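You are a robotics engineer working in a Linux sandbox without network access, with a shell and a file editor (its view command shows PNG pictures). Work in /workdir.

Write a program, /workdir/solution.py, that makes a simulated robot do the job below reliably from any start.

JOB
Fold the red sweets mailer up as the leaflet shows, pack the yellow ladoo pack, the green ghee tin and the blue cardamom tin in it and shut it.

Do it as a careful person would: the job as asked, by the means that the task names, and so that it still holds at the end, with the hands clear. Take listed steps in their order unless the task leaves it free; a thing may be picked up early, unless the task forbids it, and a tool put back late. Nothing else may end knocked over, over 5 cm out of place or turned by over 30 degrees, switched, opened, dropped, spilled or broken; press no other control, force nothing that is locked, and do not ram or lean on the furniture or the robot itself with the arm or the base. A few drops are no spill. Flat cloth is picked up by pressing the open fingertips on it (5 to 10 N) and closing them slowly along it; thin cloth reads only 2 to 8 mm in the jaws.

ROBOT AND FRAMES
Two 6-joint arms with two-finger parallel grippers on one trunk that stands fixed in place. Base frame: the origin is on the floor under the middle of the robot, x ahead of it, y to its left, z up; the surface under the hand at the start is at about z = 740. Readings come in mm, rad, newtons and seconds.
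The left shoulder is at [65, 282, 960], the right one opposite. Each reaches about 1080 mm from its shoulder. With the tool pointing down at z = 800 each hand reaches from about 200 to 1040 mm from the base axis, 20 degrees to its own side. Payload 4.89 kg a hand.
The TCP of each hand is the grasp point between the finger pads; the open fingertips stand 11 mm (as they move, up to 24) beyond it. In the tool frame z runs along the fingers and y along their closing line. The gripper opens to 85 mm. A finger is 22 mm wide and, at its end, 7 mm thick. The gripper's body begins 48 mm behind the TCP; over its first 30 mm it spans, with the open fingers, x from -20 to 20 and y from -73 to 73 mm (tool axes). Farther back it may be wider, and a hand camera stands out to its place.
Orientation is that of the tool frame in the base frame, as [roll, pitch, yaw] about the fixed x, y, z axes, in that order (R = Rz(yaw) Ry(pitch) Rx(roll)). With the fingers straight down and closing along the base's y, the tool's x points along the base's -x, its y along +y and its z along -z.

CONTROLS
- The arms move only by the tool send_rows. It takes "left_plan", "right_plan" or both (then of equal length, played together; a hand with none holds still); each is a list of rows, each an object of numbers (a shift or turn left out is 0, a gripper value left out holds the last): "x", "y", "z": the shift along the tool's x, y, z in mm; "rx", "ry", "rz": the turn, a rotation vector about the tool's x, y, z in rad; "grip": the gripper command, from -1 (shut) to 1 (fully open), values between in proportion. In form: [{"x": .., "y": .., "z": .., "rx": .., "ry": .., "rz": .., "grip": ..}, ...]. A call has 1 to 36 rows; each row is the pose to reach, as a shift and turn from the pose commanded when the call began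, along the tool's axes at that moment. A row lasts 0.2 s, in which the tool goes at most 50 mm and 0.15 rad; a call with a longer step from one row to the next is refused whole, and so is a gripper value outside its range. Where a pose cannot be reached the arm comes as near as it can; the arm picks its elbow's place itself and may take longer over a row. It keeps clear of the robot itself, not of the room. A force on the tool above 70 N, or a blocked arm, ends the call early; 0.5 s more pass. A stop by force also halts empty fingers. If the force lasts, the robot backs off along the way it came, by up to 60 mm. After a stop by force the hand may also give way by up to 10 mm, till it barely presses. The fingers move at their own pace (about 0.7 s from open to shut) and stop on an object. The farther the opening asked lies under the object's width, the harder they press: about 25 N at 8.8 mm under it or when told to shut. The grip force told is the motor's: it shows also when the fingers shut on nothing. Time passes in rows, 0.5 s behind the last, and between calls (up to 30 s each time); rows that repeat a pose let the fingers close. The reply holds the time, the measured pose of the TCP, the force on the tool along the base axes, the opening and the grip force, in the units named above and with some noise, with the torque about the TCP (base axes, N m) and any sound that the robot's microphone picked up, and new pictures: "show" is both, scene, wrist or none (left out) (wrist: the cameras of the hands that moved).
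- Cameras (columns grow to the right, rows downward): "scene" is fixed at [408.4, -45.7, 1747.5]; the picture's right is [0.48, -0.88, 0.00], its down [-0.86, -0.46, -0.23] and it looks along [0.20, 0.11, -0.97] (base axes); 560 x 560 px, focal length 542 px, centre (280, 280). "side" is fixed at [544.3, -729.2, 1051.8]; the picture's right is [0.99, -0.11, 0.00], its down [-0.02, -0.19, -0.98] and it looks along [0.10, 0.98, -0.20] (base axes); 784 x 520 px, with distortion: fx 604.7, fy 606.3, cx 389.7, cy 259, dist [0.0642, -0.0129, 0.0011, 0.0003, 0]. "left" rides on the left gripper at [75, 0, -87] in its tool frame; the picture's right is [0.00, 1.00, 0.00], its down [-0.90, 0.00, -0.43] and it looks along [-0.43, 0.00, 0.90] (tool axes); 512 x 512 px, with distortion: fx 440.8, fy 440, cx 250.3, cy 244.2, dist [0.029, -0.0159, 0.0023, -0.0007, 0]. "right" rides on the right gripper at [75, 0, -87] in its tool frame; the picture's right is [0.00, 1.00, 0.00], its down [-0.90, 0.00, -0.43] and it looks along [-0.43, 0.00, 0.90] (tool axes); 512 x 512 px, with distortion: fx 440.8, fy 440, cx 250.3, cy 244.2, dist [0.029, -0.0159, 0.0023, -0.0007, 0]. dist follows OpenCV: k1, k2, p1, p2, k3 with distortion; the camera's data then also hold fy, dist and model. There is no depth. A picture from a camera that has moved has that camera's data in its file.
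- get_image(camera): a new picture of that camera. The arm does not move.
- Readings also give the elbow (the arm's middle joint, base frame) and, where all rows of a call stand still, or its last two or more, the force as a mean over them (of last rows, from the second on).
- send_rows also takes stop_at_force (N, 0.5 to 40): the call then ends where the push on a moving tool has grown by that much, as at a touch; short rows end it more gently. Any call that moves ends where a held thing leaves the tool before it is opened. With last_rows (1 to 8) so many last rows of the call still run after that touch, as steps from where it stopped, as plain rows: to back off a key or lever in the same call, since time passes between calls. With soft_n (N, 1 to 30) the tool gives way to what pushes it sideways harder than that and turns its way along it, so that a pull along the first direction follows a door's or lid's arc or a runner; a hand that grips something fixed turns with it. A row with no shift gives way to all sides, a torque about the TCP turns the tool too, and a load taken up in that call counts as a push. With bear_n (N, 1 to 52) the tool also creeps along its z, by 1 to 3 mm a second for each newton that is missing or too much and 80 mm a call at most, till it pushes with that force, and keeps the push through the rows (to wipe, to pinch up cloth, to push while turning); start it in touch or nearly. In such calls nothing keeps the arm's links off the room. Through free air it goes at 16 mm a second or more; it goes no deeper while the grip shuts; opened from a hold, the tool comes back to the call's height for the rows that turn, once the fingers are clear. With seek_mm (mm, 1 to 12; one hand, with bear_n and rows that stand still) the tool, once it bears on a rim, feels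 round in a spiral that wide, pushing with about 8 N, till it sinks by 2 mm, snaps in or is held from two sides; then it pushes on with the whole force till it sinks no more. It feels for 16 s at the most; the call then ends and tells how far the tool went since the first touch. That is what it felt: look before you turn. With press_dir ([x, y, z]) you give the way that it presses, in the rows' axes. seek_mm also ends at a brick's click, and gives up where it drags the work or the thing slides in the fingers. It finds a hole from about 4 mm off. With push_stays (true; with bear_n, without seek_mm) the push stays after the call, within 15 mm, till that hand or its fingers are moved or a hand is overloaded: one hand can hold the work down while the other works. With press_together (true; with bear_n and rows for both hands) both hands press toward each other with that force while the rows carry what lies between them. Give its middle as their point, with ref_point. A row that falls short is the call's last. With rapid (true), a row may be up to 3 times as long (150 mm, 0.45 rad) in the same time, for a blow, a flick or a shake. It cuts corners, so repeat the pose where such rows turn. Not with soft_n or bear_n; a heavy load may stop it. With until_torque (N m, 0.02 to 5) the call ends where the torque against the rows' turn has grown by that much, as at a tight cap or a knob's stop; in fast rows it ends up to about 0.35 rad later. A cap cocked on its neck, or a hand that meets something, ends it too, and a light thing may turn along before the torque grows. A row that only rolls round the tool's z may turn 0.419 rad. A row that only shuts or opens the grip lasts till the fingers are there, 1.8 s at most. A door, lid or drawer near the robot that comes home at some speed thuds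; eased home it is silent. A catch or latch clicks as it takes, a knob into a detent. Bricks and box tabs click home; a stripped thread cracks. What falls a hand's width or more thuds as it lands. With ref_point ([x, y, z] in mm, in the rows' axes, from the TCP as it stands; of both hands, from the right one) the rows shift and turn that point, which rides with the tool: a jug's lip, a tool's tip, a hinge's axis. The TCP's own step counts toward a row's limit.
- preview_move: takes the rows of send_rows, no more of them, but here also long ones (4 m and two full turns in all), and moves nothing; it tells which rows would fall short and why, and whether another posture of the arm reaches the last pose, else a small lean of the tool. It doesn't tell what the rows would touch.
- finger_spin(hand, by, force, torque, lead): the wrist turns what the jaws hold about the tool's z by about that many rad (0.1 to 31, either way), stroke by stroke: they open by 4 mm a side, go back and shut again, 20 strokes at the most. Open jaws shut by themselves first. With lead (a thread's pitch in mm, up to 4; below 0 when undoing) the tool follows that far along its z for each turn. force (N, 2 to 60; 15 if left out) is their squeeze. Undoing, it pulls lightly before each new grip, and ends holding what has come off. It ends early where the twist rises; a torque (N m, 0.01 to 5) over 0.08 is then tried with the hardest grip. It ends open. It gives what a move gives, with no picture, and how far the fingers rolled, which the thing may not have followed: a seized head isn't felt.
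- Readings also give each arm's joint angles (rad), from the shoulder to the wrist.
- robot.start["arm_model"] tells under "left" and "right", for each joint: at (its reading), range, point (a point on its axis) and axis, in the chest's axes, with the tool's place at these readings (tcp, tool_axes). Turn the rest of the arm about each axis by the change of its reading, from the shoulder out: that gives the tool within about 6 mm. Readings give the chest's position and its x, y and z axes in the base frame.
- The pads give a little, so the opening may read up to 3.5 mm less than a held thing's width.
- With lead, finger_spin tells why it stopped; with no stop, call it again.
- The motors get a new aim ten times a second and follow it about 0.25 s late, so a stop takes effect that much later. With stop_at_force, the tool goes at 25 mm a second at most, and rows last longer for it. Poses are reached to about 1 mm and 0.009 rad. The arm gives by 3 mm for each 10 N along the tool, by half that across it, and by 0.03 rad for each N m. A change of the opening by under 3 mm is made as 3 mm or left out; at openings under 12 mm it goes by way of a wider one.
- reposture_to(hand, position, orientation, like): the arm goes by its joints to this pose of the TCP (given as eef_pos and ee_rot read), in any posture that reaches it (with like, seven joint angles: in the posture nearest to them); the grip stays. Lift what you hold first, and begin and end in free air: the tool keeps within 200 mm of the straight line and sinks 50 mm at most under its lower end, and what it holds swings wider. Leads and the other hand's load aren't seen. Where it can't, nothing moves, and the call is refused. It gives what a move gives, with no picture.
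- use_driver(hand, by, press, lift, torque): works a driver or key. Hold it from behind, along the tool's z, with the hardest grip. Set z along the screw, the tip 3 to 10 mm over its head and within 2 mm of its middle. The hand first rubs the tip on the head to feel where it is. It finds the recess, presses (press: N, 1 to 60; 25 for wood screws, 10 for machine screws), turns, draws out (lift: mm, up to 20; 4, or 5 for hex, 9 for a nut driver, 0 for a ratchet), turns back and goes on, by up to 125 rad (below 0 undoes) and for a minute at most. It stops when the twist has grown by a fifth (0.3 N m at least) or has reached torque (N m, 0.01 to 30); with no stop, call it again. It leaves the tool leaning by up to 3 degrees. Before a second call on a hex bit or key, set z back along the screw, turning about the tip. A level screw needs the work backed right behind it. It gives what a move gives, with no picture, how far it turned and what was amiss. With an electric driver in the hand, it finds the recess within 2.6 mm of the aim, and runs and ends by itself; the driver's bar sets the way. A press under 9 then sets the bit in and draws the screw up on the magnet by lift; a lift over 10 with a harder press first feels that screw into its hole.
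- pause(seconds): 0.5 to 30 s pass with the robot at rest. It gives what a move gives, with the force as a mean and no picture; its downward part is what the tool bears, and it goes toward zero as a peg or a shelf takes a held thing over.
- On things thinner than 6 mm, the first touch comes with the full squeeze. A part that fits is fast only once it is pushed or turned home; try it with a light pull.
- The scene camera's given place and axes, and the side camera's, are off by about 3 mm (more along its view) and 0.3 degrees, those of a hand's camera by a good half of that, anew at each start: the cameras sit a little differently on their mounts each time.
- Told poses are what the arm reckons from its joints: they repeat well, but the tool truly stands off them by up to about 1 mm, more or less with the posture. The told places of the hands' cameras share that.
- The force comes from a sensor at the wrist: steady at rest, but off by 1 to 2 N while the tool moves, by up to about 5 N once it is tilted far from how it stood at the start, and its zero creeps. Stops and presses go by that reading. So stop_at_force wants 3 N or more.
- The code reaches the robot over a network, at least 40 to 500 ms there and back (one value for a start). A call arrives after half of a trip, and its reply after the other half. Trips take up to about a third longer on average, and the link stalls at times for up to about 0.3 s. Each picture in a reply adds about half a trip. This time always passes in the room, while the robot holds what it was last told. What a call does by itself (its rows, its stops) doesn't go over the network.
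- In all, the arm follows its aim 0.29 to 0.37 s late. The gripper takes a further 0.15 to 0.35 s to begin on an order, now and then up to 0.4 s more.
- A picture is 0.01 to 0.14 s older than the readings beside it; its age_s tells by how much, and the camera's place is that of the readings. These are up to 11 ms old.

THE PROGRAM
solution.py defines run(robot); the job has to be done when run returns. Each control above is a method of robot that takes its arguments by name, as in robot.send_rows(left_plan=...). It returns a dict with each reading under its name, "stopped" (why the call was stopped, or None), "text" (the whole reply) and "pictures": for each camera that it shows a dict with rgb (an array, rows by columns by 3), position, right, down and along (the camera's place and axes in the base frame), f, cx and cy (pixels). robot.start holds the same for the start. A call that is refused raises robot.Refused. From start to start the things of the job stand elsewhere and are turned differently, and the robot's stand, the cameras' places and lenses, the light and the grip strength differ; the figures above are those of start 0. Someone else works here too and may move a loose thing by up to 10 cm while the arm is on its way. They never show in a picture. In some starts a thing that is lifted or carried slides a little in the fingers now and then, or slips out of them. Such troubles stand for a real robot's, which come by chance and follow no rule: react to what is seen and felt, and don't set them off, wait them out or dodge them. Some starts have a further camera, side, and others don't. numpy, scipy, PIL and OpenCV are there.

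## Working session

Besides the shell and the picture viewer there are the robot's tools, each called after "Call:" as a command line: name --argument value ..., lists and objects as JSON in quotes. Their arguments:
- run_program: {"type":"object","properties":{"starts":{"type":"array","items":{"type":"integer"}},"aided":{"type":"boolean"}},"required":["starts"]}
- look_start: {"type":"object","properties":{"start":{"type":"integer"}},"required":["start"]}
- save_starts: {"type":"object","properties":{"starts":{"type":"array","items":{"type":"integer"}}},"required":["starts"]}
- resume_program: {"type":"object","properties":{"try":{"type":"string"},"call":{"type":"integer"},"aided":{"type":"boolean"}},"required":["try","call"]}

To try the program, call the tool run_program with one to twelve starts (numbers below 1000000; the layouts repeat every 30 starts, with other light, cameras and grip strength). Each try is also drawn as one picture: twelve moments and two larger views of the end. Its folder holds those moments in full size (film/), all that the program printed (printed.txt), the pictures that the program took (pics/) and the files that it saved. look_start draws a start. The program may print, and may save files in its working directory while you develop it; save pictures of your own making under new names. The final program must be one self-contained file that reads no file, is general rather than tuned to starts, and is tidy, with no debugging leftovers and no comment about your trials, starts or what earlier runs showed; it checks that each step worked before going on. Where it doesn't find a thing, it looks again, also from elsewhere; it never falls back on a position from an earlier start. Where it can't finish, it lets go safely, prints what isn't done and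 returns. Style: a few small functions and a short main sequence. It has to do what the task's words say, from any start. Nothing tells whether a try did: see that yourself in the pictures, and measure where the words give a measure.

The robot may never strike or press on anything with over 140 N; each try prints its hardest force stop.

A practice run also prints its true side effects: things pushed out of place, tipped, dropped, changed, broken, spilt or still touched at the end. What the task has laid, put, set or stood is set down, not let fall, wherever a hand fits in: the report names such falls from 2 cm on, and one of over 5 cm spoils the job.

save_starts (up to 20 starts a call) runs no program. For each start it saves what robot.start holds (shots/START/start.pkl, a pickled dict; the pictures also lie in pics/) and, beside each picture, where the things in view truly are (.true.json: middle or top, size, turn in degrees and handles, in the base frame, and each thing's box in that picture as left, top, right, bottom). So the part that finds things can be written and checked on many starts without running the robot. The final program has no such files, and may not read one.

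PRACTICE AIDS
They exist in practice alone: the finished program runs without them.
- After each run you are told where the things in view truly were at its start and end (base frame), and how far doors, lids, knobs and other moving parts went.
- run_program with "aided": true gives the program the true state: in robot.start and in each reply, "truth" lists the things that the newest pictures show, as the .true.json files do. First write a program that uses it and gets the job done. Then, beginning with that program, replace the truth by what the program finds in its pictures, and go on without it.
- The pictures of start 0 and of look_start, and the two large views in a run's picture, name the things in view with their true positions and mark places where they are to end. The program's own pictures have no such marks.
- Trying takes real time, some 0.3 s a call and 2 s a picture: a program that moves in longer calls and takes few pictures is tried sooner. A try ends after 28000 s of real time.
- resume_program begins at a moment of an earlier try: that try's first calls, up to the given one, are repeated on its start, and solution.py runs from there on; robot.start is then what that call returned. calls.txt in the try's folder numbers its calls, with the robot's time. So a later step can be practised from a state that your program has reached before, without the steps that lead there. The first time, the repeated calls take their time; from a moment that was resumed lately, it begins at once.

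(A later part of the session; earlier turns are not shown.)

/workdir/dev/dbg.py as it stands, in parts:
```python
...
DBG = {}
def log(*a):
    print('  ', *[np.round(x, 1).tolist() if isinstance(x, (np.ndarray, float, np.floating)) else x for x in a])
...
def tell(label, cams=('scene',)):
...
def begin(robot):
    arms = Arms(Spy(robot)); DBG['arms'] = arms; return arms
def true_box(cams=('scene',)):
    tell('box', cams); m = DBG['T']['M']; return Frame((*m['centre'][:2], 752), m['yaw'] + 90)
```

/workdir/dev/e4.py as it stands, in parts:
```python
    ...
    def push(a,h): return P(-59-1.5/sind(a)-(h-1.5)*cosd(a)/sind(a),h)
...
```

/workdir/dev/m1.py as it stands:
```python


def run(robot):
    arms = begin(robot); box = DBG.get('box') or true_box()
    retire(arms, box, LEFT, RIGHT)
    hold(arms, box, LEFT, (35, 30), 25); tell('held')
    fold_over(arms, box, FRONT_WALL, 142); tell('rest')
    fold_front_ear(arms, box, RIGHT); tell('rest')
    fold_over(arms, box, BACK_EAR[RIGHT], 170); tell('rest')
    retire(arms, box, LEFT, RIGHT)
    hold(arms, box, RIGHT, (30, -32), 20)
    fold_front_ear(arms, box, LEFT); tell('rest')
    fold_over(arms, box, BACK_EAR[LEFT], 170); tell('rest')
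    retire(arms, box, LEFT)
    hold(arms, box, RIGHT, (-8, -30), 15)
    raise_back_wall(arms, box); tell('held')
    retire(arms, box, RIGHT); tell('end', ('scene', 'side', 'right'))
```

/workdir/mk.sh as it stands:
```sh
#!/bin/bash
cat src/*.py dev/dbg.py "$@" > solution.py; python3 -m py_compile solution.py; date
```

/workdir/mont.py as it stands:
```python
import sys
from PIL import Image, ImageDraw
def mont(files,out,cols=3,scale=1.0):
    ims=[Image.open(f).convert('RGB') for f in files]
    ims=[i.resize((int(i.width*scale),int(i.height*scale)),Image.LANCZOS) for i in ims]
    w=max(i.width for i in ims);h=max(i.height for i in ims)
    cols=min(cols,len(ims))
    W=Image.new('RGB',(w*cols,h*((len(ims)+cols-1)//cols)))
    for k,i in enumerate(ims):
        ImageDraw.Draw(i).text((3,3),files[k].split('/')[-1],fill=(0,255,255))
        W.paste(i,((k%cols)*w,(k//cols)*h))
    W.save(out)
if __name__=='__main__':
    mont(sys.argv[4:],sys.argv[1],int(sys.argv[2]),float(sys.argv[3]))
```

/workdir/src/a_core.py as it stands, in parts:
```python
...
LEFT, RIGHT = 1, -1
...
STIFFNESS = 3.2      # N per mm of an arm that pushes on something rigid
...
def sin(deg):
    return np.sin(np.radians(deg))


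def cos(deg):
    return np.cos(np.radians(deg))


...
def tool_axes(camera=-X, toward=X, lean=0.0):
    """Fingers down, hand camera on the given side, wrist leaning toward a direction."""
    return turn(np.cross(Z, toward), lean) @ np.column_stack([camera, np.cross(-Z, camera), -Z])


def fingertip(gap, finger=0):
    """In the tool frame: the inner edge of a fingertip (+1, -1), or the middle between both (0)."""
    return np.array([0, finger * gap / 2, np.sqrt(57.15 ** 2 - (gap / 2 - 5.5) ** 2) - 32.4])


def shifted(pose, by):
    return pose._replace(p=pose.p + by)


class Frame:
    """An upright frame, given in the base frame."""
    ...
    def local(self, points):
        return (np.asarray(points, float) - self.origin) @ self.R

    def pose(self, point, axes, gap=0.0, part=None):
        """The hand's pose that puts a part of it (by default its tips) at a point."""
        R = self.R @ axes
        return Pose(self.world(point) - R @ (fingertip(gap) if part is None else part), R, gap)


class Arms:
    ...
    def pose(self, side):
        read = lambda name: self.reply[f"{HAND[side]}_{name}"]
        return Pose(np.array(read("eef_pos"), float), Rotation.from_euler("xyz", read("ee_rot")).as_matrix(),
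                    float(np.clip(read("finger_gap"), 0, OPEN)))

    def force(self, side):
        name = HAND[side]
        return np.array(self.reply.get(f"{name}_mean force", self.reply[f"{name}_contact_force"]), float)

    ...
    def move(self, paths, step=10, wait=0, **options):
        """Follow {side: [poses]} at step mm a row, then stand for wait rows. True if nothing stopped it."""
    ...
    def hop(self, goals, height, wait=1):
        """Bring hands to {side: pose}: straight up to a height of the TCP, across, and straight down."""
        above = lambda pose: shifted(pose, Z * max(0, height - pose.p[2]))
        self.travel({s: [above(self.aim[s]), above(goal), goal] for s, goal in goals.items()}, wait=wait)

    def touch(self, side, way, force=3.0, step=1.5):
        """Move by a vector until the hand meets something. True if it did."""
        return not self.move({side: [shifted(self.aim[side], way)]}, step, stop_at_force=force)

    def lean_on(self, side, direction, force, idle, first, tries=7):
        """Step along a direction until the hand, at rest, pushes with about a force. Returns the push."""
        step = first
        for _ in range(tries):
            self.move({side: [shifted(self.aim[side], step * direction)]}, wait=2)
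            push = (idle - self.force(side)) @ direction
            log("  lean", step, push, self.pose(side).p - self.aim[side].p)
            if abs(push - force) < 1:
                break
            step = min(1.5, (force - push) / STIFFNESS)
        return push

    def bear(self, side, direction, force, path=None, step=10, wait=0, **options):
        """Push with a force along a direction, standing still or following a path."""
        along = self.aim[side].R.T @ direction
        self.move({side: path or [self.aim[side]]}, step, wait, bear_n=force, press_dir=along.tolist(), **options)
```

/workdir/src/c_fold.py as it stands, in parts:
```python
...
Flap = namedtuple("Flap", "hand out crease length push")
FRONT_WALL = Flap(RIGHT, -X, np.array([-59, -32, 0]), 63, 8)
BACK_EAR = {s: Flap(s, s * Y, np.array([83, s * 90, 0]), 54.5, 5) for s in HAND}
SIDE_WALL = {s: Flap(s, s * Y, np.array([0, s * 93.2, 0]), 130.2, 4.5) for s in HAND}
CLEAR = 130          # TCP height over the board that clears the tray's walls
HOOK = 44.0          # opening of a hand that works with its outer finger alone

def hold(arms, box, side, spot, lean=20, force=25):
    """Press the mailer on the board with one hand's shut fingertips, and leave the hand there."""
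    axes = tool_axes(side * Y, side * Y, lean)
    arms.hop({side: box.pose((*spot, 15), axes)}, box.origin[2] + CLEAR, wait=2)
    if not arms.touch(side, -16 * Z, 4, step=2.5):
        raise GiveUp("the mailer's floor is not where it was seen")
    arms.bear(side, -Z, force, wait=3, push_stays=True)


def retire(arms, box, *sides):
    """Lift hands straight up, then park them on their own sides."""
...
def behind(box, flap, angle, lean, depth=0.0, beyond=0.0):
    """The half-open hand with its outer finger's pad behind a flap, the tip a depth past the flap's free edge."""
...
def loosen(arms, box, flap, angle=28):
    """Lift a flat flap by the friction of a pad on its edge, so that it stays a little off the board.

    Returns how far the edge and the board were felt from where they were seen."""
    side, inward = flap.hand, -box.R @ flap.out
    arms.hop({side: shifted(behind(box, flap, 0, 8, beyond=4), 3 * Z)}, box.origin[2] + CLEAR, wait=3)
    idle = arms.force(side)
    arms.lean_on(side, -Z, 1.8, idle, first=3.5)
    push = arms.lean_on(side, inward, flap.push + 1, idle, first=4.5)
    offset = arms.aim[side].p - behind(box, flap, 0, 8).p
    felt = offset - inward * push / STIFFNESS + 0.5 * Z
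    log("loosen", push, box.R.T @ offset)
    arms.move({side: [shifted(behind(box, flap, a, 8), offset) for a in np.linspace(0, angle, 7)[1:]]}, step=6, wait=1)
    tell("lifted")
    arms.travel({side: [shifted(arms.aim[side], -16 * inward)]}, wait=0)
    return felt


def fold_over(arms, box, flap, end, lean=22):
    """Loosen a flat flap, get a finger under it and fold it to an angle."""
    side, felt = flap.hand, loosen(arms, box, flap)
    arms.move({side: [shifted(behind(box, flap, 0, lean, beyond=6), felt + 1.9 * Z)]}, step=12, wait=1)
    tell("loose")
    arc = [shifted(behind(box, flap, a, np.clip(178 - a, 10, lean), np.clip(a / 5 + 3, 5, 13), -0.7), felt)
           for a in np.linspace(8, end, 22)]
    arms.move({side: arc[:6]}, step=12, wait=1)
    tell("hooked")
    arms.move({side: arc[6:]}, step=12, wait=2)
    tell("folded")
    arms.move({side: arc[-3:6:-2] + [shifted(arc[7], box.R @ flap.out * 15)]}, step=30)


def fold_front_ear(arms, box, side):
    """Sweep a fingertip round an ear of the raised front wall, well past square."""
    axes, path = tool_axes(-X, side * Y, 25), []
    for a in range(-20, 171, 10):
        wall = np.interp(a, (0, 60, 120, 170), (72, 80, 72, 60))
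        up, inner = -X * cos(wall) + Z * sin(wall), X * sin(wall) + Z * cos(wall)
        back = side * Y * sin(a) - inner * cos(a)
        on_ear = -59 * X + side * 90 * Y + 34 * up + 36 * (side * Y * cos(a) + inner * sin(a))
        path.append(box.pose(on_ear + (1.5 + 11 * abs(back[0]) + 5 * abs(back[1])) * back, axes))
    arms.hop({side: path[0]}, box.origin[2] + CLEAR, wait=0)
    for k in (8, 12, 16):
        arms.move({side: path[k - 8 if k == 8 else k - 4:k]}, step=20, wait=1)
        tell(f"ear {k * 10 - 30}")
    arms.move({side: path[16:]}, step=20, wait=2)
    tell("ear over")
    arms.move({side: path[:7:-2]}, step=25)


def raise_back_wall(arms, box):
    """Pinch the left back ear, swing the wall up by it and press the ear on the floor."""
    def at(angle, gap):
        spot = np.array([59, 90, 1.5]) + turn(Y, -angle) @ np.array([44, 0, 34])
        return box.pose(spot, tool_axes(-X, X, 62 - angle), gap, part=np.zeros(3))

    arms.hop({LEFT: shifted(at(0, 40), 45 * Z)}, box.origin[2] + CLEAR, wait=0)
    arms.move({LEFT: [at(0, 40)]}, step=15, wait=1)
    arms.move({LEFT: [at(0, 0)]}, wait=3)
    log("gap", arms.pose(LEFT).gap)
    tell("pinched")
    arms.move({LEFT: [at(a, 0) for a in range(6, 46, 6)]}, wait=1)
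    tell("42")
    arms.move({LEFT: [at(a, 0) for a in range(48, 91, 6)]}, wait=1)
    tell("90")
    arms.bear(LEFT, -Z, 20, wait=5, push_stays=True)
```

```bash
cd /workdir; head -16 runs/017_start0/printed.txt; ls runs/017_start0/pics | head -8; ls runs/017_start0/film; python3 mont.py v/m.png 2 0.9 $(ls runs/017_start0/pics/*scene.png | sed -n '3p;$p')
```

```text
[1] box: M[600,219,753] y-89.0 t0  | L[0,0,0] R[0,0,0]
[6] held: M[600,219,753] y-89.0 t0  | L[-5,-1,20] R[0,0,0]
     lean 3.5 0.7 [0.3, 0.0, 1.0]
     lean 0.3 1.9 [0.6, 0.1, 1.2]
     lean 4.5 1.7 [-0.2, 0.2, 1.0]
     lean 1.5 2.6 [-0.5, 0.2, 1.2]
     lean 1.5 5.6 [-1.5, 0.2, 1.0]
     lean 1.0 7.0 [-2.1, 0.5, 1.1]
     lean 0.6 7.5 [-2.6, 0.4, 1.0]
     lean 0.5 8.2 [-2.3, 0.1, 1.0]
   loosen 8.2 [5.5, -0.4, -0.5]
[17] lifted: M[602,219,753] y-88.0 t0  | L[-2,1,24] R[-1,1,-1]
[20] loose: M[602,219,753] y-88.0 t0  | L[-1,1,24] R[0,-1,2]
[22] hooked: M[602,219,753] y-88.0 t0  | L[-1,1,24] R[0,0,0]
[24] folded: M[602,219,753] y-88.0 t0  | L[-1,1,24] R[-1,0,0]
[26] rest: M[602,219,753] y-88.0 t0  | L[-1,1,24] R[0,-1,0]
000_left.json
000_left.png
000_right.json
000_right.png
000_scene.json
000_scene.png
000_side.json
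000_side.png
00_0s.png
01_16s.png
02_31s.png
03_45s.png
04_53s.png
05_69s.png
06_87s.png
07_101s.png
08_116s.png
09_129s.png
10_149s.png
11_157s.png
```

View /workdir/v/m.png

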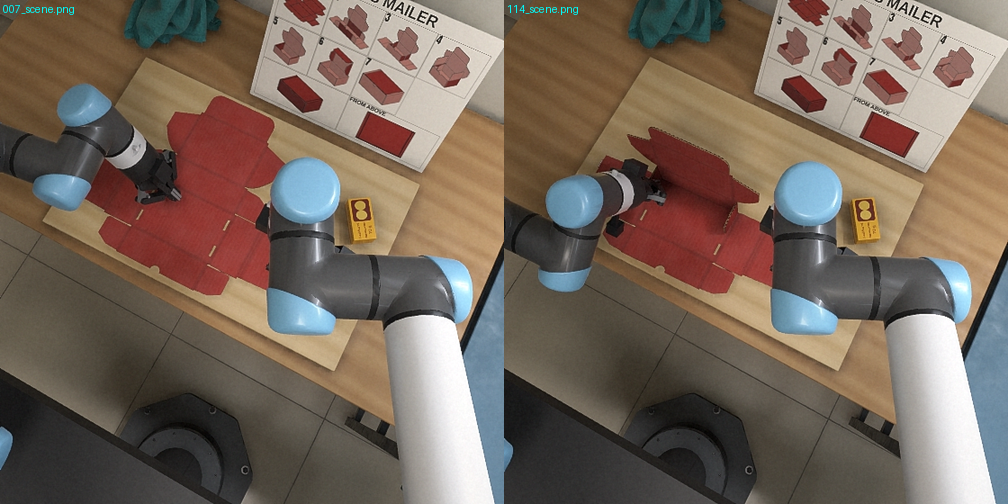

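```bash
cd /workdir; sed -n 1,20p runs/017_start0/calls.txt | tr '\n' ';'; cat > dev/m2.py <<'E'


def run(robot):
    arms = begin(robot); box = Frame((600, 219, 752), 1)
    arms.aim[RIGHT] = shifted(arms.aim[RIGHT], 2.3 * X - Z)._replace(gap=HOOK)
    p = arms.pose(RIGHT)
    log(box.local(p.p + p.R @ fingertip(HOOK, 1)), box.local(p.p + p.R @ fingertip(HOOK, -1)), p.gap)
    tell('start', ('scene', 'side', 'right'))
    for k in range(6):
        arms.move({RIGHT: [shifted(arms.aim[RIGHT], Z * 1.0)]}, wait=2)
        p = arms.pose(RIGHT); log(box.local(p.p + p.R @ fingertip(HOOK, 1)))
        tell(str(k), ('scene', 'side', 'right'))
E
./mk.sh dev/m2.py
```

```text
1 0.1 s get_image;2 3.7 s send_rows;3 6.7 s send_rows;4 8.3 s send_rows;5 9.9 s send_rows;6 10.0 s get_image;7 13.4 s send_rows;8 14.7 s send_rows;9 16.1 s send_rows;10 17.4 s send_rows;11 18.8 s send_rows;12 20.1 s send_rows;13 21.5 s send_rows;14 22.8 s send_rows;15 24.1 s send_rows;16 26.3 s send_rows;17 26.4 s get_image;18 27.4 s send_rows;19 29.0 s send_rows;20 29.1 s get_image;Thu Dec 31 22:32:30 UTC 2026
```

Call:
resume_program --try "017_start0" --call 15 --aided true

```text
start 0: the program ran to its end; ended at 36 s after 27 calls; force stops 0; side effects: mailer is still touched; mailer front is still touched; picture: runs/018_start0/film.png
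truly, at the start (base frame, mm): red sweets mailer middle [600.0, 219.0, 753.0], turned -89.0 degrees; yellow ladoo pack middle [768.0, -110.0, 770.0], turned 34.0 degrees; red sweets mailer inside top [604.0, 219.0, 755.0], turned -89.0 degrees; green ghee tin middle [697.0, 12.0, 770.0], turned 160.0 degrees; blue cardamom tin middle [580.0, -134.0, 767.0], turned -45.0 degrees; red sweets mailer left front ear middle [508.0, 333.0, 753.0], turned to -0.0 degrees (shut 90.0, open 0.0); red sweets mailer front wall middle [509.0, 217.0, 753.0], turned to 0.0 degrees (shut 90.0, open 0.0); red sweets mailer left outer wall middle [597.0, 344.0, 753.0], turned to 0.0 degrees (shut 90.0, open 0.0); red sweets mailer left wall top middle [597.0, 378.0, 753.0], turned to -0.0 degrees (shut 90.0, open 0.0); red sweets mailer left inner wall middle [596.0, 413.0, 753.0], turned to -0.0 degrees (shut 90.0, open 0.0); red sweets mailer left back ear middle [687.0, 336.0, 753.0], turned to 0.0 degrees (shut 90.0, open 0.0); red sweets mailer back wall middle [690.0, 220.0, 753.0], turned to -0.0 degrees (shut 90.0, open 0.0); red sweets mailer right front ear middle [512.0, 101.0, 753.0], turned to -0.0 degrees (shut 90.0, open 0.0); red sweets mailer right outer wall middle [602.0, 94.0, 753.0], turned to 0.0 degrees (shut 90.0, open 0.0); pale packing board middle [684.0, 145.0, 746.0], turned -89.0 degrees; red sweets mailer right inner wall middle [603.0, 24.0, 753.0], turned to -0.0 degrees (shut 90.0, open 0.0)
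truly, at the end (base frame, mm): red sweets mailer middle [601.0, 219.0, 753.0], turned -89.0 degrees; yellow ladoo pack middle [768.0, -110.0, 770.0], turned 34.0 degrees; red sweets mailer inside top [605.0, 219.0, 755.0], turned -89.0 degrees; green ghee tin middle [697.0, 12.0, 770.0], turned 160.0 degrees; blue cardamom tin middle [580.0, -134.0, 767.0], turned -45.0 degrees; red sweets mailer front wall middle [511.0, 217.0, 755.0], turned to 3.4 degrees (shut 90.0, open 0.0); red sweets mailer back wall middle [692.0, 221.0, 753.0], turned to 0.0 degrees (shut 90.0, open 0.0); red sweets mailer right front ear middle [515.0, 100.0, 755.0], turned to 0.0 degrees (shut 90.0, open 0.0); red sweets mailer left outer wall middle [598.0, 344.0, 754.0], turned to 0.0 degrees (shut 90.0, open 0.0); red sweets mailer left back ear middle [688.0, 337.0, 753.0], turned to 0.0 degrees (shut 90.0, open 0.0); red sweets mailer left wall top middle [597.0, 379.0, 754.0], turned to -0.0 degrees (shut 90.0, open 0.0); pale packing board middle [684.0, 145.0, 746.0], turned -89.0 degrees; red sweets mailer right outer wall middle [605.0, 94.0, 753.0], turned to 0.0 degrees (shut 90.0, open 0.0); red sweets mailer left front ear middle [509.0, 333.0, 755.0], turned to 0.0 degrees (shut 90.0, open 0.0); red sweets mailer lid middle [781.0, 223.0, 753.0], turned to -0.0 degrees (shut 90.0, open 0.0); red sweets mailer left inner wall middle [597.0, 413.0, 754.0], turned to -0.0 degrees (shut 90.0, open 0.0)
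truly, parts that move: red sweets mailer left front ear turns from 90 (shut) to 0 (open) degrees: -0 at the start, -0 to -0 on the way, 0 at the end; red sweets mailer front wall turns from 90 (shut) to 0 (open) degrees: 0 at the start, 0 to 3.4 on the way, 3.4 at the end; red sweets mailer left outer wall turns from 90 (shut) to 0 (open) degrees: 0 at the start, 0 to 0 on the way, 0 at the end; red sweets mailer left wall top turns from 90 (shut) to 0 (open) degrees: -0 at the start, -0 to -0 on the way, -0 at the end; red sweets mailer left inner wall turns from 90 (shut) to 0 (open) degrees: -0 at the start, -0 to -0 on the way, -0 at the end; red sweets mailer left back ear turns from 90 (shut) to 0 (open) degrees: 0 at the start, 0 to 0 on the way, 0 at the end; red sweets mailer back wall turns from 90 (shut) to 0 (open) degrees: -0 at the start, -0 to -0 on the way, 0 at the end; red sweets mailer right front ear turns from 90 (shut) to 0 (open) degrees: -0 at the start, -0 to -0 on the way, 0 at the end
   [-119.1, -32.2, 0.6] [-75.4, -32.2, 6.2] 45.7
[3] start: M[601,219,753] y-89.0 t0  | L[-3,0,24] R[-9,-2,3]
   [-119.1, -32.2, 0.6]
[7] 0: M[601,219,753] y-89.0 t0  | L[-3,0,24] R[-8,-1,1]
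   [-118.7, -32.4, 0.8]
[11] 1: M[601,219,753] y-89.0 t0  | L[-2,0,23] R[-7,-1,-1]
   [-118.6, -32.4, 2.0]
[15] 2: M[601,219,753] y-89.0 t0  | L[-2,0,23] R[-7,-2,-1]
   [-118.5, -32.5, 3.2]
[19] 3: M[601,219,753] y-89.0 t0 fw=2 | L[-1,1,25] R[-6,-1,-1]
   [-118.6, -32.5, 3.4]
[23] 4: M[601,219,753] y-89.0 t0 fw=2 | L[-1,1,26] R[-5,-2,-1]
   [-118.3, -32.5, 4.7]
[27] 5: M[601,219,753] y-89.0 t0 fw=3 | L[-1,1,26] R[-5,1,-2]
```

```bash
cd /workdir; python3 - <<'E'
s=open('src/c_fold.py').read()
s=s.replace('''    arms.bear(side, -Z, force, wait=3, push_stays=True)


def retire''','''    arms.bear(side, -Z, force, wait=4, push_stays=True)
    slack = (arms.force(side) - idle) * (1, 1, 0) / STIFFNESS
    arms.bear(side, -Z, force, [shifted(arms.aim[side], slack)], wait=3, push_stays=True)


def retire''')
s=s.replace('''    if not arms.touch(side, -16 * Z, 4, step=2.5):''','''    idle = arms.force(side)
    if not arms.touch(side, -16 * Z, 4, step=2.5):''')
s=s.replace("lean=20, force=25","lean=20, force=28")
s=s.replace("flap.push + 1, idle, first=4.5","flap.push + 1, idle, first=6")
s=s.replace("shifted(behind(box, flap, a, 8), offset) for a in np.linspace(0, angle, 7)[1:]]}, step=6","shifted(behind(box, flap, a, 8, beyond=-a * flap.push / 130), offset) for a in np.linspace(0, angle, 9)[1:]]}, step=6")
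s=s.replace("-32, 0]), 63, 8)","-32, 0]), 63, 7)")
s=s.replace("felt + 1.9 * Z","felt + 2.6 * Z")
open('src/c_fold.py','w').write(s)
c=open('src/a_core.py').read()
c=c.replace('''            log("  lean", step, push, self.pose(side).p - self.aim[side].p)\n''','')
open('src/a_core.py','w').write(c)
E
./mk.sh dev/m1.py
```

```text
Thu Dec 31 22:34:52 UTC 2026
```

Call:
run_program --starts '[0]' --aided true

```text
start 0: the program ran to its end; ended at 156 s after 102 calls; force stops 0; side effects: mailer left back ear is still touched; picture: runs/019_start0/film.png
truly, at the start (base frame, mm): red sweets mailer middle [600.0, 219.0, 753.0], turned -89.0 degrees; yellow ladoo pack middle [768.0, -110.0, 770.0], turned 34.0 degrees; red sweets mailer inside top [604.0, 219.0, 755.0], turned -89.0 degrees; green ghee tin middle [697.0, 12.0, 770.0], turned 160.0 degrees; blue cardamom tin middle [580.0, -134.0, 767.0], turned -45.0 degrees; red sweets mailer left front ear middle [508.0, 333.0, 753.0], turned to -0.0 degrees (shut 90.0, open 0.0); red sweets mailer front wall middle [509.0, 217.0, 753.0], turned to 0.0 degrees (shut 90.0, open 0.0); red sweets mailer left outer wall middle [597.0, 344.0, 753.0], turned to 0.0 degrees (shut 90.0, open 0.0); red sweets mailer left wall top middle [597.0, 378.0, 753.0], turned to -0.0 degrees (shut 90.0, open 0.0); red sweets mailer left inner wall middle [596.0, 413.0, 753.0], turned to -0.0 degrees (shut 90.0, open 0.0); red sweets mailer left back ear middle [687.0, 336.0, 753.0], turned to 0.0 degrees (shut 90.0, open 0.0); red sweets mailer back wall middle [690.0, 220.0, 753.0], turned to -0.0 degrees (shut 90.0, open 0.0); red sweets mailer right front ear middle [512.0, 101.0, 753.0], turned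 to -0.0 degrees (shut 90.0, open 0.0); red sweets mailer right outer wall middle [602.0, 94.0, 753.0], turned to 0.0 degrees (shut 90.0, open 0.0); pale packing board middle [684.0, 145.0, 746.0], turned -89.0 degrees; red sweets mailer right inner wall middle [603.0, 24.0, 753.0], turned to -0.0 degrees (shut 90.0, open 0.0)
truly, at the end (base frame, mm): red sweets mailer middle [599.0, 219.0, 753.0], turned -88.0 degrees; yellow ladoo pack middle [768.0, -110.0, 770.0], turned 34.0 degrees; red sweets mailer inside top [603.0, 219.0, 755.0], turned -88.0 degrees; green ghee tin middle [697.0, 12.0, 770.0], turned 160.0 degrees; blue cardamom tin middle [580.0, -134.0, 767.0], turned -45.0 degrees; red sweets mailer left back ear middle [630.0, 310.0, 786.0], turned to 89.1 degrees (shut 90.0, open 0.0); red sweets mailer left outer wall middle [594.0, 344.0, 753.0], turned to 0.0 degrees (shut 90.0, open 0.0); red sweets mailer left lid wing middle [664.0, 327.0, 874.0], turned to 0.0 degrees (shut 90.0, open 0.0); red sweets mailer left wall top middle [592.0, 378.0, 753.0], turned to -0.0 degrees (shut 90.0, open 0.0); red sweets mailer back wall middle [661.0, 221.0, 785.0], turned to 85.1 degrees (shut 90.0, open 0.0); red sweets mailer left inner wall middle [591.0, 413.0, 753.0], turned to -0.0 degrees (shut 90.0, open 0.0); red sweets mailer lid middle [668.0, 222.0, 874.0], turned to -0.1 degrees (shut 90.0, open 0.0); red sweets mailer left front ear middle [505.0, 331.0, 753.0], turned to 0.0 degrees (shut 90.0, open 0.0); red sweets mailer front wall middle [509.0, 215.0, 753.0], turned to 0.0 degrees (shut 90.0, open 0.0); red sweets mailer right lid wing middle [673.0, 116.0, 874.0], turned to 0.0 degrees (shut 90.0, open 0.0); red sweets mailer right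 back ear middle [638.0, 130.0, 786.0], turned to 89.9 degrees (shut 90.0, open 0.0)
truly, parts that move: red sweets mailer left front ear turns from 90 (shut) to 0 (open) degrees: -0 at the start, -0 to -0 on the way, 0 at the end; red sweets mailer front wall turns from 90 (shut) to 0 (open) degrees: 0 at the start, 0 to 0 on the way, 0 at the end; red sweets mailer left outer wall turns from 90 (shut) to 0 (open) degrees: 0 at the start, 0 to 0 on the way, 0 at the end; red sweets mailer left wall top turns from 90 (shut) to 0 (open) degrees: -0 at the start, -0 to -0 on the way, -0 at the end; red sweets mailer left inner wall turns from 90 (shut) to 0 (open) degrees: -0 at the start, -0 to -0 on the way, -0 at the end; red sweets mailer left back ear turns from 90 (shut) to 0 (open) degrees: 0 at the start, 0 to 170.7 on the way, 89.1 at the end; red sweets mailer back wall turns from 90 (shut) to 0 (open) degrees: -0 at the start, -0 to 85.1 on the way, 85.1 at the end; red sweets mailer right front ear turns from 90 (shut) to 0 (open) degrees: -0 at the start, -0 to 0.2 on the way, 0.2 at the end
[1] box: M[600,219,753] y-89.0 t0  | L[0,0,0] R[0,0,0]
[7] held: M[600,219,753] y-89.0 t0  | L[-2,0,28] R[0,0,0]
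   loosen 7.4 [4.1, -0.5, 0.5]
[14] lifted: M[600,218,753] y-88.0 t0  | L[-1,0,29] R[-1,0,-1]
[17] loose: M[600,218,753] y-88.0 t0  | L[-1,0,29] R[-1,0,0]
[19] hooked: M[601,218,753] y-88.0 t0  | L[-1,1,28] R[0,0,-1]
[21] folded: M[601,218,753] y-88.0 t0  | L[-1,0,29] R[0,0,0]
[23] rest: M[601,218,753] y-88.0 t0  | L[-1,0,29] R[0,1,-1]
[26] ear 50: M[601,218,753] y-88.0 t0  | L[-1,0,29] R[-1,-1,-1]
[28] ear 90: M[601,218,753] y-88.0 t0  | L[-1,0,29] R[0,-1,0]
[30] ear 130: M[601,218,753] y-88.0 t0  | L[-1,0,29] R[0,-1,0]
[32] ear over: M[601,218,753] y-88.0 t0  | L[-1,0,28] R[0,-1,0]
[34] rest: M[601,218,753] y-88.0 t0  | L[0,0,28] R[0,0,0]
   loosen 6.0 [-0.1, 3.0, -0.2]
[42] lifted: M[601,218,753] y-88.0 t0 rbe=27 | L[-1,1,28] R[-1,-5,0]
[45] loose: M[601,218,753] y-88.0 t0 rbe=8 | L[0,1,28] R[-1,1,4]
[47] hooked: M[601,218,753] y-88.0 t0 rbe=47 | L[-1,0,28] R[1,-2,0]
[49] folded: M[601,218,753] y-88.0 t0 rbe=170 | L[-1,1,28] R[0,-1,0]
[51] rest: M[601,218,753] y-88.0 t0 rbe=90 | L[-1,1,28] R[0,0,0]
[59] ear 50: M[600,218,753] y-88.0 t0 rbe=90 | L[0,0,1] R[-1,1,28]
[61] ear 90: M[600,218,753] y-88.0 t0 rbe=90 | L[-1,0,1] R[-1,0,28]
[63] ear 130: M[600,218,753] y-88.0 t0 rbe=90 | L[0,0,2] R[-1,0,28]
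[65] ear over: M[600,218,753] y-88.0 t0 rbe=90 | L[-1,0,2] R[-1,0,28]
[67] rest: M[600,218,753] y-88.0 t0 rbe=90 | L[-1,0,1] R[-1,0,28]
   loosen 6.1 [-0.7, -3.0, -1.3]
[74] lifted: M[600,218,753] y-88.0 t0 lbe=27 rbe=90 | L[1,5,2] R[-1,0,28]
[77] loose: M[600,218,753] y-88.0 t0 lbe=8 rbe=90 | L[0,0,1] R[-2,-1,29]
[79] hooked: M[600,218,753] y-88.0 t0 lbe=46 rbe=90 | L[-1,1,2] R[-2,0,28]
[81] folded: M[600,218,753] y-88.0 t0 lbe=171 rbe=90 | L[0,0,2] R[-1,0,28]
[83] rest: M[600,218,753] y-88.0 t0 lbe=90 rbe=90 | L[0,0,1] R[-1,0,29]
   gap 2.9
[92] pinched: M[600,218,753] y-88.0 t0 lbe=90 rbe=90 | L[-2,-2,2] R[-5,-3,28]
[94] 42: M[599,219,754] y-88.0 t0 bw=38 lbe=90 rbe=90 | L[3,1,-7] R[-6,-2,29]
[96] 90: M[599,219,753] y-88.0 t0 bw=84 lbe=89 rbe=90 | L[3,2,-1] R[-6,-2,28]
[98] held: M[599,219,753] y-88.0 t0 bw=85 lbe=89 rbe=90 | L[-2,2,10] R[-5,-1,27]
[102] end: M[599,219,753] y-88.0 t0 bw=85 lbe=89 rbe=90 | L[-2,2,13] R[0,0,-1]
```

```bash
cd /workdir; sed -n 7,15p runs/019_start0/calls.txt | tr '\n' ';'; cat > dev/m2.py <<'E'


def run(robot):
    arms = begin(robot); box = Frame((600, 219, 752), 1); flap = FRONT_WALL
    offset = box.R @ np.array([4.1, -0.5, 0.5])
    arms.aim[RIGHT] = shifted(behind(box, flap, 0, 8), offset)
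    def show(k):
        p = arms.pose(RIGHT); log(box.local(p.p + p.R @ fingertip(HOOK, 1)), box.local(arms.aim[RIGHT].p + p.R @ fingertip(HOOK, 1)), p.gap)
        tell(str(k))
    show(0)
    for a in (3.5, 7, 10.5, 14, 17.5, 21, 24.5, 28):
        arms.move({RIGHT: [shifted(behind(box, flap, a, 8, beyond=-a * flap.push / 130), offset)]}, step=6, wait=2)
        show(a)
E
./mk.sh dev/m2.py
```

```text
7 11.7 s get_image;8 15.1 s send_rows;9 16.7 s send_rows;10 18.0 s send_rows;11 19.4 s send_rows;12 20.7 s send_rows;13 23.3 s send_rows;14 23.4 s get_image;15 24.4 s send_rows;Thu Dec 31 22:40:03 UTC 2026
```

Call:
resume_program --try "019_start0" --call 12 --aided true

```text
start 0: the program ran to its end; ended at 33 s after 17 calls; force stops 0; side effects: mailer is still touched; picture: runs/020_start0/film.png
truly, at the start (base frame, mm): red sweets mailer middle [600.0, 219.0, 753.0], turned -89.0 degrees; yellow ladoo pack middle [768.0, -110.0, 770.0], turned 34.0 degrees; red sweets mailer inside top [604.0, 219.0, 755.0], turned -89.0 degrees; green ghee tin middle [697.0, 12.0, 770.0], turned 160.0 degrees; blue cardamom tin middle [580.0, -134.0, 767.0], turned -45.0 degrees; red sweets mailer left front ear middle [508.0, 333.0, 753.0], turned to -0.0 degrees (shut 90.0, open 0.0); red sweets mailer front wall middle [509.0, 217.0, 753.0], turned to 0.0 degrees (shut 90.0, open 0.0); red sweets mailer left outer wall middle [597.0, 344.0, 753.0], turned to 0.0 degrees (shut 90.0, open 0.0); red sweets mailer left wall top middle [597.0, 378.0, 753.0], turned to -0.0 degrees (shut 90.0, open 0.0); red sweets mailer left inner wall middle [596.0, 413.0, 753.0], turned to -0.0 degrees (shut 90.0, open 0.0); red sweets mailer left back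 ear middle [687.0, 336.0, 753.0], turned to 0.0 degrees (shut 90.0, open 0.0); red sweets mailer back wall middle [690.0, 220.0, 753.0], turned to -0.0 degrees (shut 90.0, open 0.0); red sweets mailer right front ear middle [512.0, 101.0, 753.0], turned to -0.0 degrees (shut 90.0, open 0.0); red sweets mailer right outer wall middle [602.0, 94.0, 753.0], turned to 0.0 degrees (shut 90.0, open 0.0); pale packing board middle [684.0, 145.0, 746.0], turned -89.0 degrees; red sweets mailer right inner wall middle [603.0, 24.0, 753.0], turned to -0.0 degrees (shut 90.0, open 0.0)
truly, at the end (base frame, mm): red sweets mailer middle [601.0, 218.0, 753.0], turned -88.0 degrees; yellow ladoo pack middle [768.0, -110.0, 770.0], turned 34.0 degrees; red sweets mailer inside top [605.0, 218.0, 755.0], turned -88.0 degrees; green ghee tin middle [697.0, 12.0, 770.0], turned 160.0 degrees; blue cardamom tin middle [580.0, -134.0, 767.0], turned -45.0 degrees; red sweets mailer front wall middle [511.0, 216.0, 753.0], turned to -0.0 degrees (shut 90.0, open 0.0); red sweets mailer back wall middle [691.0, 221.0, 753.0], turned to 0.0 degrees (shut 90.0, open 0.0); red sweets mailer left outer wall middle [597.0, 343.0, 754.0], turned to 0.0 degrees (shut 90.0, open 0.0); red sweets mailer left back ear middle [687.0, 337.0, 754.0], turned to 0.0 degrees (shut 90.0, open 0.0); red sweets mailer right front ear middle [515.0, 100.0, 753.0], turned to 0.0 degrees (shut 90.0, open 0.0); red sweets mailer left wall top middle [596.0, 378.0, 754.0], turned to -0.0 degrees (shut 90.0, open 0.0); pale packing board middle [684.0, 145.0, 746.0], turned -89.0 degrees; red sweets mailer right outer wall middle [604.0, 93.0, 753.0], turned to 0.0 degrees (shut 90.0, open 0.0); red sweets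 mailer left front ear middle [508.0, 332.0, 753.0], turned to 0.0 degrees (shut 90.0, open 0.0); red sweets mailer lid middle [780.0, 223.0, 753.0], turned to -0.0 degrees (shut 90.0, open 0.0); red sweets mailer left inner wall middle [595.0, 412.0, 754.0], turned to -0.0 degrees (shut 90.0, open 0.0)
truly, parts that move: red sweets mailer left front ear turns from 90 (shut) to 0 (open) degrees: -0 at the start, -0 to -0 on the way, 0 at the end; red sweets mailer front wall turns from 90 (shut) to 0 (open) degrees: 0 at the start, 0 to 14.8 on the way, -0 at the end; red sweets mailer left outer wall turns from 90 (shut) to 0 (open) degrees: 0 at the start, 0 to 0 on the way, 0 at the end; red sweets mailer left wall top turns from 90 (shut) to 0 (open) degrees: -0 at the start, -0 to -0 on the way, -0 at the end; red sweets mailer left inner wall turns from 90 (shut) to 0 (open) degrees: -0 at the start, -0 to -0 on the way, -0 at the end; red sweets mailer left back ear turns from 90 (shut) to 0 (open) degrees: 0 at the start, 0 to 0 on the way, 0 at the end; red sweets mailer back wall turns from 90 (shut) to 0 (open) degrees: -0 at the start, -0 to -0 on the way, 0 at the end; red sweets mailer right front ear turns from 90 (shut) to 0 (open) degrees: -0 at the start, -0 to -0 on the way, 0 at the end
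   [-120.3, -31.8, 0.7] [-118.1, -32.5, 0.6] 45.4
[1] 0: M[600,219,753] y-89.0 t0  | L[-1,0,28] R[-8,-3,2]
   [-119.7, -32.4, 3.0] [-117.9, -32.5, 4.5] 45.4
[3] 3.5: M[600,218,753] y-89.0 t0 fw=2 | L[-1,0,28] R[-8,0,-1]
   [-119.6, -32.4, 6.5] [-117.4, -32.6, 8.2] 45.4
[5] 7: M[600,218,753] y-89.0 t0 fw=5 | L[-1,0,28] R[-8,-1,-2]
   [-118.7, -32.4, 10.4] [-116.7, -32.6, 12.0] 45.4
[7] 10.5: M[600,218,753] y-89.0 t0 fw=9 | L[-1,0,28] R[-7,-2,-2]
   [-118.2, -32.2, 13.8] [-115.8, -32.6, 15.7] 45.4
[9] 14: M[600,218,753] y-89.0 t0 fw=12 | L[-1,0,28] R[-7,-2,-3]
   [-116.7, -32.8, 17.2] [-114.7, -32.6, 19.3] 44.6
[11] 17.5: M[601,218,753] y-88.0 t0 fw=15 | L[0,0,28] R[-7,-1,-3]
   [-113.0, -31.8, 22.7] [-113.1, -32.4, 22.7] 43.6
[13] 21: M[601,218,753] y-88.0 t0  | L[-1,0,28] R[0,0,-1]
   [-111.7, -31.7, 25.8] [-111.6, -32.4, 26.2] 43.6
[15] 24.5: M[601,218,753] y-88.0 t0  | L[0,0,28] R[0,0,-1]
   [-109.7, -31.9, 29.1] [-109.8, -32.4, 29.5] 43.6
[17] 28: M[601,218,753] y-88.0 t0  | L[0,0,28] R[0,0,-1]
```

```bash
cd /workdir
python3 - <<'E'
s=open('src/c_fold.py').read()
s=s.replace("-32, 0]), 63, 7)","-28, 0]), 63, 11.5)")
s=s.replace("beyond=-a * flap.push / 130","beyond=-a * flap.push / 250")
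s=s.replace("np.clip(178 - a, 10, lean)","lean").replace("end, lean=22","end, lean=24")
s=s.replace("range(48, 91, 6)]}, wait=1)","(*range(48, 91, 6), 94)]}, wait=1)").replace("-Z, 20, wait=5","-Z, 20, wait=8")
open('src/c_fold.py','w').write(s)
m=open('dev/m1.py').read()
m=m.replace("(35, 30), 25","(35, 14), 28").replace("(30, -32), 20","(30, -25), 20")
open('dev/m1.py','w').write(m)
E
./mk.sh dev/m1.py; python3 -m dev.dry 600 219
```

```text
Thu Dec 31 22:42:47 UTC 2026
box 600.0 219.0 time 148
   fold_over:306 {'arms': (18, 'link/link')}
   fold_over:310 {'arms': (18, 'link/link')}
```

Call:
run_program --starts '[0]' --aided true

```text
start 0: the program ran to its end; ended at 161 s after 105 calls; force stops 0; side effects: mailer left back ear is still touched; picture: runs/021_start0/film.png
truly, at the start (base frame, mm): red sweets mailer middle [600.0, 219.0, 753.0], turned -89.0 degrees; yellow ladoo pack middle [768.0, -110.0, 770.0], turned 34.0 degrees; red sweets mailer inside top [604.0, 219.0, 755.0], turned -89.0 degrees; green ghee tin middle [697.0, 12.0, 770.0], turned 160.0 degrees; blue cardamom tin middle [580.0, -134.0, 767.0], turned -45.0 degrees; red sweets mailer left front ear middle [508.0, 333.0, 753.0], turned to -0.0 degrees (shut 90.0, open 0.0); red sweets mailer front wall middle [509.0, 217.0, 753.0], turned to 0.0 degrees (shut 90.0, open 0.0); red sweets mailer left outer wall middle [597.0, 344.0, 753.0], turned to 0.0 degrees (shut 90.0, open 0.0); red sweets mailer left wall top middle [597.0, 378.0, 753.0], turned to -0.0 degrees (shut 90.0, open 0.0); red sweets mailer left inner wall middle [596.0, 413.0, 753.0], turned to -0.0 degrees (shut 90.0, open 0.0); red sweets mailer left back ear middle [687.0, 336.0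, 753.0], turned to 0.0 degrees (shut 90.0, open 0.0); red sweets mailer back wall middle [690.0, 220.0, 753.0], turned to -0.0 degrees (shut 90.0, open 0.0); red sweets mailer right front ear middle [512.0, 101.0, 753.0], turned to -0.0 degrees (shut 90.0, open 0.0); red sweets mailer right outer wall middle [602.0, 94.0, 753.0], turned to 0.0 degrees (shut 90.0, open 0.0); pale packing board middle [684.0, 145.0, 746.0], turned -89.0 degrees; red sweets mailer right inner wall middle [603.0, 24.0, 753.0], turned to -0.0 degrees (shut 90.0, open 0.0)
truly, at the end (base frame, mm): red sweets mailer middle [602.0, 219.0, 753.0], turned -87.0 degrees; yellow ladoo pack middle [768.0, -110.0, 770.0], turned 34.0 degrees; red sweets mailer inside top [606.0, 219.0, 755.0], turned -87.0 degrees; green ghee tin middle [698.0, 12.0, 770.0], turned 160.0 degrees; blue cardamom tin middle [580.0, -134.0, 767.0], turned -45.0 degrees; red sweets mailer left back ear middle [629.0, 311.0, 783.0], turned to 88.9 degrees (shut 90.0, open 0.0); red sweets mailer left outer wall middle [595.0, 344.0, 754.0], turned to 0.0 degrees (shut 90.0, open 0.0); red sweets mailer left wall top middle [594.0, 379.0, 754.0], turned to -0.0 degrees (shut 90.0, open 0.0); red sweets mailer left lid wing middle [651.0, 327.0, 875.0], turned to 0.0 degrees (shut 90.0, open 0.0); red sweets mailer back wall middle [659.0, 222.0, 785.0], turned to 92.3 degrees (shut 90.0, open 0.0); red sweets mailer left front ear middle [518.0, 331.0, 777.0], turned to -1.4 degrees (shut 90.0, open 0.0); red sweets mailer left inner wall middle [592.0, 413.0, 754.0], turned to -0.0 degrees (shut 90.0, open 0.0); red sweets mailer lid middle [656.0, 222.0, 874.0], turned to -0.1 degrees (shut 90.0, open 0.0); red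 sweets mailer front wall middle [523.0, 215.0, 778.0], turned to 51.9 degrees (shut 90.0, open 0.0); red sweets mailer right lid wing middle [661.0, 117.0, 875.0], turned to 0.0 degrees (shut 90.0, open 0.0); red sweets mailer right back ear middle [638.0, 131.0, 783.0], turned to 90.8 degrees (shut 90.0, open 0.0)
truly, parts that move: red sweets mailer left front ear turns from 90 (shut) to 0 (open) degrees: -0 at the start, -5.3 to -0 on the way, -1.4 at the end; red sweets mailer front wall turns from 90 (shut) to 0 (open) degrees: 0 at the start, 0 to 137.5 on the way, 51.9 at the end; red sweets mailer left outer wall turns from 90 (shut) to 0 (open) degrees: 0 at the start, 0 to 0.1 on the way, 0 at the end; red sweets mailer left wall top turns from 90 (shut) to 0 (open) degrees: -0 at the start, -0 to -0 on the way, -0 at the end; red sweets mailer left inner wall turns from 90 (shut) to 0 (open) degrees: -0 at the start, -0 to -0 on the way, -0 at the end; red sweets mailer left back ear turns from 90 (shut) to 0 (open) degrees: 0 at the start, 0 to 172 on the way, 88.9 at the end; red sweets mailer back wall turns from 90 (shut) to 0 (open) degrees: -0 at the start, -0 to 92.3 on the way, 92.3 at the end; red sweets mailer right front ear turns from 90 (shut) to 0 (open) degrees: -0 at the start, -5.3 to 168.9 on the way, 89.9 at the end
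 12.1 [8.3, 0.1, 0.4]
[18] lifted: M[603,219,753] y-88.0 t0 fw=26 | L[0,2,28] R[-10,-1,-1]
[21] loose: M[603,219,753] y-88.0 t0 fw=7 | L[0,2,28] R[0,1,0]
[23] hooked: M[604,219,753] y-88.0 t0 fw=36 | L[1,2,28] R[-7,0,0]
[25] folded: M[604,219,753] y-88.0 t0 fw=138 lfe=-5 rfe=-5 | L[1,2,27] R[-6,1,5]
[27] rest: M[604,219,753] y-88.0 t0 fw=72 | L[0,2,27] R[0,0,0]
[30] ear 50: M[604,219,753] y-88.0 t0 fw=86 rfe=38 | L[0,2,28] R[-2,-1,-1]
[32] ear 90: M[604,219,753] y-88.0 t0 fw=85 rfe=98 | L[0,2,28] R[-1,-3,0]
[34] ear 130: M[604,219,753] y-88.0 t0 fw=67 rfe=133 | L[0,2,27] R[1,-3,0]
[36] ear over: M[604,219,753] y-88.0 t0 fw=52 rfe=169 | L[0,2,28] R[1,-1,0]
[38] rest: M[604,219,753] y-88.0 t0 fw=56 rfe=90 | L[0,2,27] R[0,0,0]
   loosen 5.0 [-0.8, 3.7, -0.3]
[47] lifted: M[604,219,753] y-88.0 t0 fw=56 rbe=27 rfe=90 | L[0,2,28] R[0,-4,0]
[50] loose: M[604,219,753] y-88.0 t0 fw=56 rbe=8 rfe=90 | L[0,2,27] R[-2,1,7]
[52] hooked: M[604,219,753] y-88.0 t0 fw=56 rbe=47 rfe=90 | L[-1,3,28] R[1,-2,0]
[54] folded: M[604,219,753] y-88.0 t0 fw=56 rbe=172 | L[0,3,28] R[0,-1,1]
[56] rest: M[604,219,753] y-88.0 t0 fw=56 rbe=91 rfe=90 | L[-1,3,28] R[0,0,-1]
[64] ear 50: M[603,219,753] y-88.0 t0 fw=52 rbe=91 rfe=90 | L[-1,0,2] R[-2,-2,27]
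[66] ear 90: M[603,219,753] y-88.0 t0 fw=52 rbe=91 rfe=90 | L[-1,1,1] R[-2,-2,27]
[68] ear 130: M[603,219,753] y-88.0 t0 fw=52 rbe=91 rfe=90 | L[0,1,2] R[-2,-1,27]
[70] ear over: M[603,219,753] y-88.0 t0 fw=52 rbe=91 rfe=90 | L[0,0,2] R[-2,-2,27]
[72] rest: M[603,219,753] y-88.0 t0 fw=52 rbe=91 rfe=90 | L[-1,0,2] R[-2,-2,27]
   loosen 6.2 [0.4, -2.2, -0.8]
[77] lifted: M[603,219,753] y-88.0 t0 fw=52 lbe=27 rbe=91 rfe=90 | L[1,5,2] R[-2,-1,27]
[80] loose: M[603,219,753] y-88.0 t0 fw=52 lbe=8 rbe=91 rfe=90 | L[-1,1,2] R[-2,-3,27]
[82] hooked: M[603,219,753] y-88.0 t0 fw=52 lbe=47 rbe=91 rfe=90 | L[0,2,2] R[-2,-3,27]
[84] folded: M[603,219,753] y-88.0 t0 fw=52 lbe=172 rbe=91 rfe=90 | L[0,1,3] R[-2,-3,27]
[86] rest: M[603,219,753] y-88.0 t0 fw=52 lbe=91 rbe=91 rfe=90 | L[-1,0,2] R[-1,-3,27]
   gap 3.2
[95] pinched: M[603,219,753] y-88.0 t0 fw=52 lbe=90 rbe=91 rfe=90 | L[-1,0,3] R[-4,-3,27]
[97] 42: M[602,219,753] y-87.0 t0 bw=38 fw=52 lbe=90 rbe=91 rfe=90 | L[4,2,-6] R[-5,-2,28]
[99] 90: M[602,219,753] y-87.0 t0 bw=89 fw=52 lbe=89 rbe=91 rfe=90 | L[4,4,1] R[-5,-2,28]
[101] held: M[602,219,753] y-87.0 t0 bw=92 fw=52 lbe=89 rbe=91 rfe=90 | L[-1,5,17] R[-4,-2,27]
[105] end: M[602,219,753] y-87.0 t0 bw=92 fw=52 lbe=89 rbe=91 | L[-5,6,20] R[0,0,-1]
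```

```bash
cd /workdir
python3 - <<'E'
s=open('src/c_fold.py').read()
a=s.index('def fold_front_ear'); b=s.index('def raise_back_wall')
s=s[:a]+'''def fold_front_ear(arms, box, side):
    """Sweep one finger round an ear of the raised front wall, and squeeze the ear against the wall."""
    at = lambda x, y, gap=36: box.pose((x, side * y, 22), tool_axes(side * Y), gap)
    sweep = [at(-130, 122)] + [at(-86 + 32 * sin(a), 90 + 33 * cos(a)) for a in range(-20, 121, 14)] + [at(-58, 56)]
    arms.hop({side: sweep[0]}, box.origin[2] + CLEAR, wait=0)
    arms.move({side: sweep}, step=14, wait=1)
    tell("swept")
    arms.move({side: [at(-57, 56, 7)]}, wait=3)
    tell("squeezed")
    arms.move({side: [sweep[-1]] * 3 + sweep[-2:3:-1]}, step=20)


'''+s[b:]
s=s.replace("(*range(48, 91, 6), 94)","(*range(48, 91, 6), 92)")
s+='''

def tilt_lid_back(arms, box, side, angle=55):
    """Push the upright lid back, out of the way of the side walls and the goods."""
    axes = tool_axes(-X, -X, 25)
    arc = [box.pose((46 + 92 * sin(a), side * 35, 66 + 92 * cos(a) + 8 * sin(a)), axes) for a in np.linspace(-12, angle, 9)]
    arms.hop({side: arc[0]}, arc[0].p[2] + 10, wait=0)
    arms.move({side: arc}, step=20, wait=1)
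    tell("tilted")
    arms.move({side: arc[-2:0:-2]}, step=40)


def roll_wall(arms, box, side):
    """Stand a side wall up, turn its inner half over the ears and pinch its tabs into the slots."""
    out = side * Y

    def at(y, z, lean=20, gap=62):
        return box.pose(-8 * X + out * y + Z * z, tool_axes(-X, out, lean), gap, fingertip(gap, -side))

    def over(angle, *hand):
        y = 91 - 7 * sin(angle / 2) - 46 * sin(angle) + 1.5 * cos(angle) + 5 * (angle < 90)
        return at(y, 64.5 + 7 * cos(angle / 2) + 46 * cos(angle) + 1.5 * sin(angle), *hand)

    stand = [at(93 + 130 * cos(a) + 10, 130 * sin(a) - 18) for a in range(35, 86, 10)]
    arms.hop({side: shifted(stand[0], box.R @ out * 20)}, box.origin[2] + CLEAR, wait=0)
    arms.move({side: stand + [over(0)]}, step=20, wait=1)
    tell("stood")
    arms.move({side: [over(a) for a in range(10, 51, 10)]}, wait=1)
    tell("50")
    arms.move({side: [over(a) for a in range(60, 101, 10)]}, wait=1)
    tell("100", ("scene", "side"))
    arms.move({side: [over(*hand) for hand in ((110, 18, 58), (120, 15, 53), (130, 12, 47), (140, 8, 40), (150, 4, 33))]}, wait=3)
    tell("150", ("scene", "side"))
    pinch = box.pose(-8 * X + out * 89.7 + 24 * Z, tool_axes(), 0.0)
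    arms.move({side: [at(72, 24, 2, 26)] + [pinch._replace(gap=g) for g in (14, 6, 0)]}, wait=4)
    log("pinch", arms.pose(side).gap)
    tell("pinched", ("scene", "side"))
    arms.move({side: [pinch._replace(gap=40)]}, wait=3)
    tell("let go", ("scene", "side"))
'''
open('src/c_fold.py','w').write(s)
m=open('dev/m1.py').read()
a=m.index("    retire(arms, box, RIGHT); tell('end'")
m=m[:a]+'''    tilt_lid_back(arms, box, RIGHT); tell('rest')
    fold_over(arms, box, SIDE_WALL[RIGHT], 88); tell('rest')
    roll_wall(arms, box, RIGHT)
    retire(arms, box, RIGHT); tell('end', ('scene', 'side', 'right'))
'''
m=m.replace("fold_over(arms, box, FRONT_WALL, 142); tell('rest')","fold_over(arms, box, FRONT_WALL, 142); box = DBG.get('box') or true_box()")
open('dev/m1.py','w').write(m)
E
./mk.sh dev/m1.py; python3 -m dev.dry 600 219
```

```text
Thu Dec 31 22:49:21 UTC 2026
box 600.0 219.0 time 195
   fold_over:339 {'arms': (18, 'link/link')}
   fold_over:343 {'arms': (18, 'link/link')}
```

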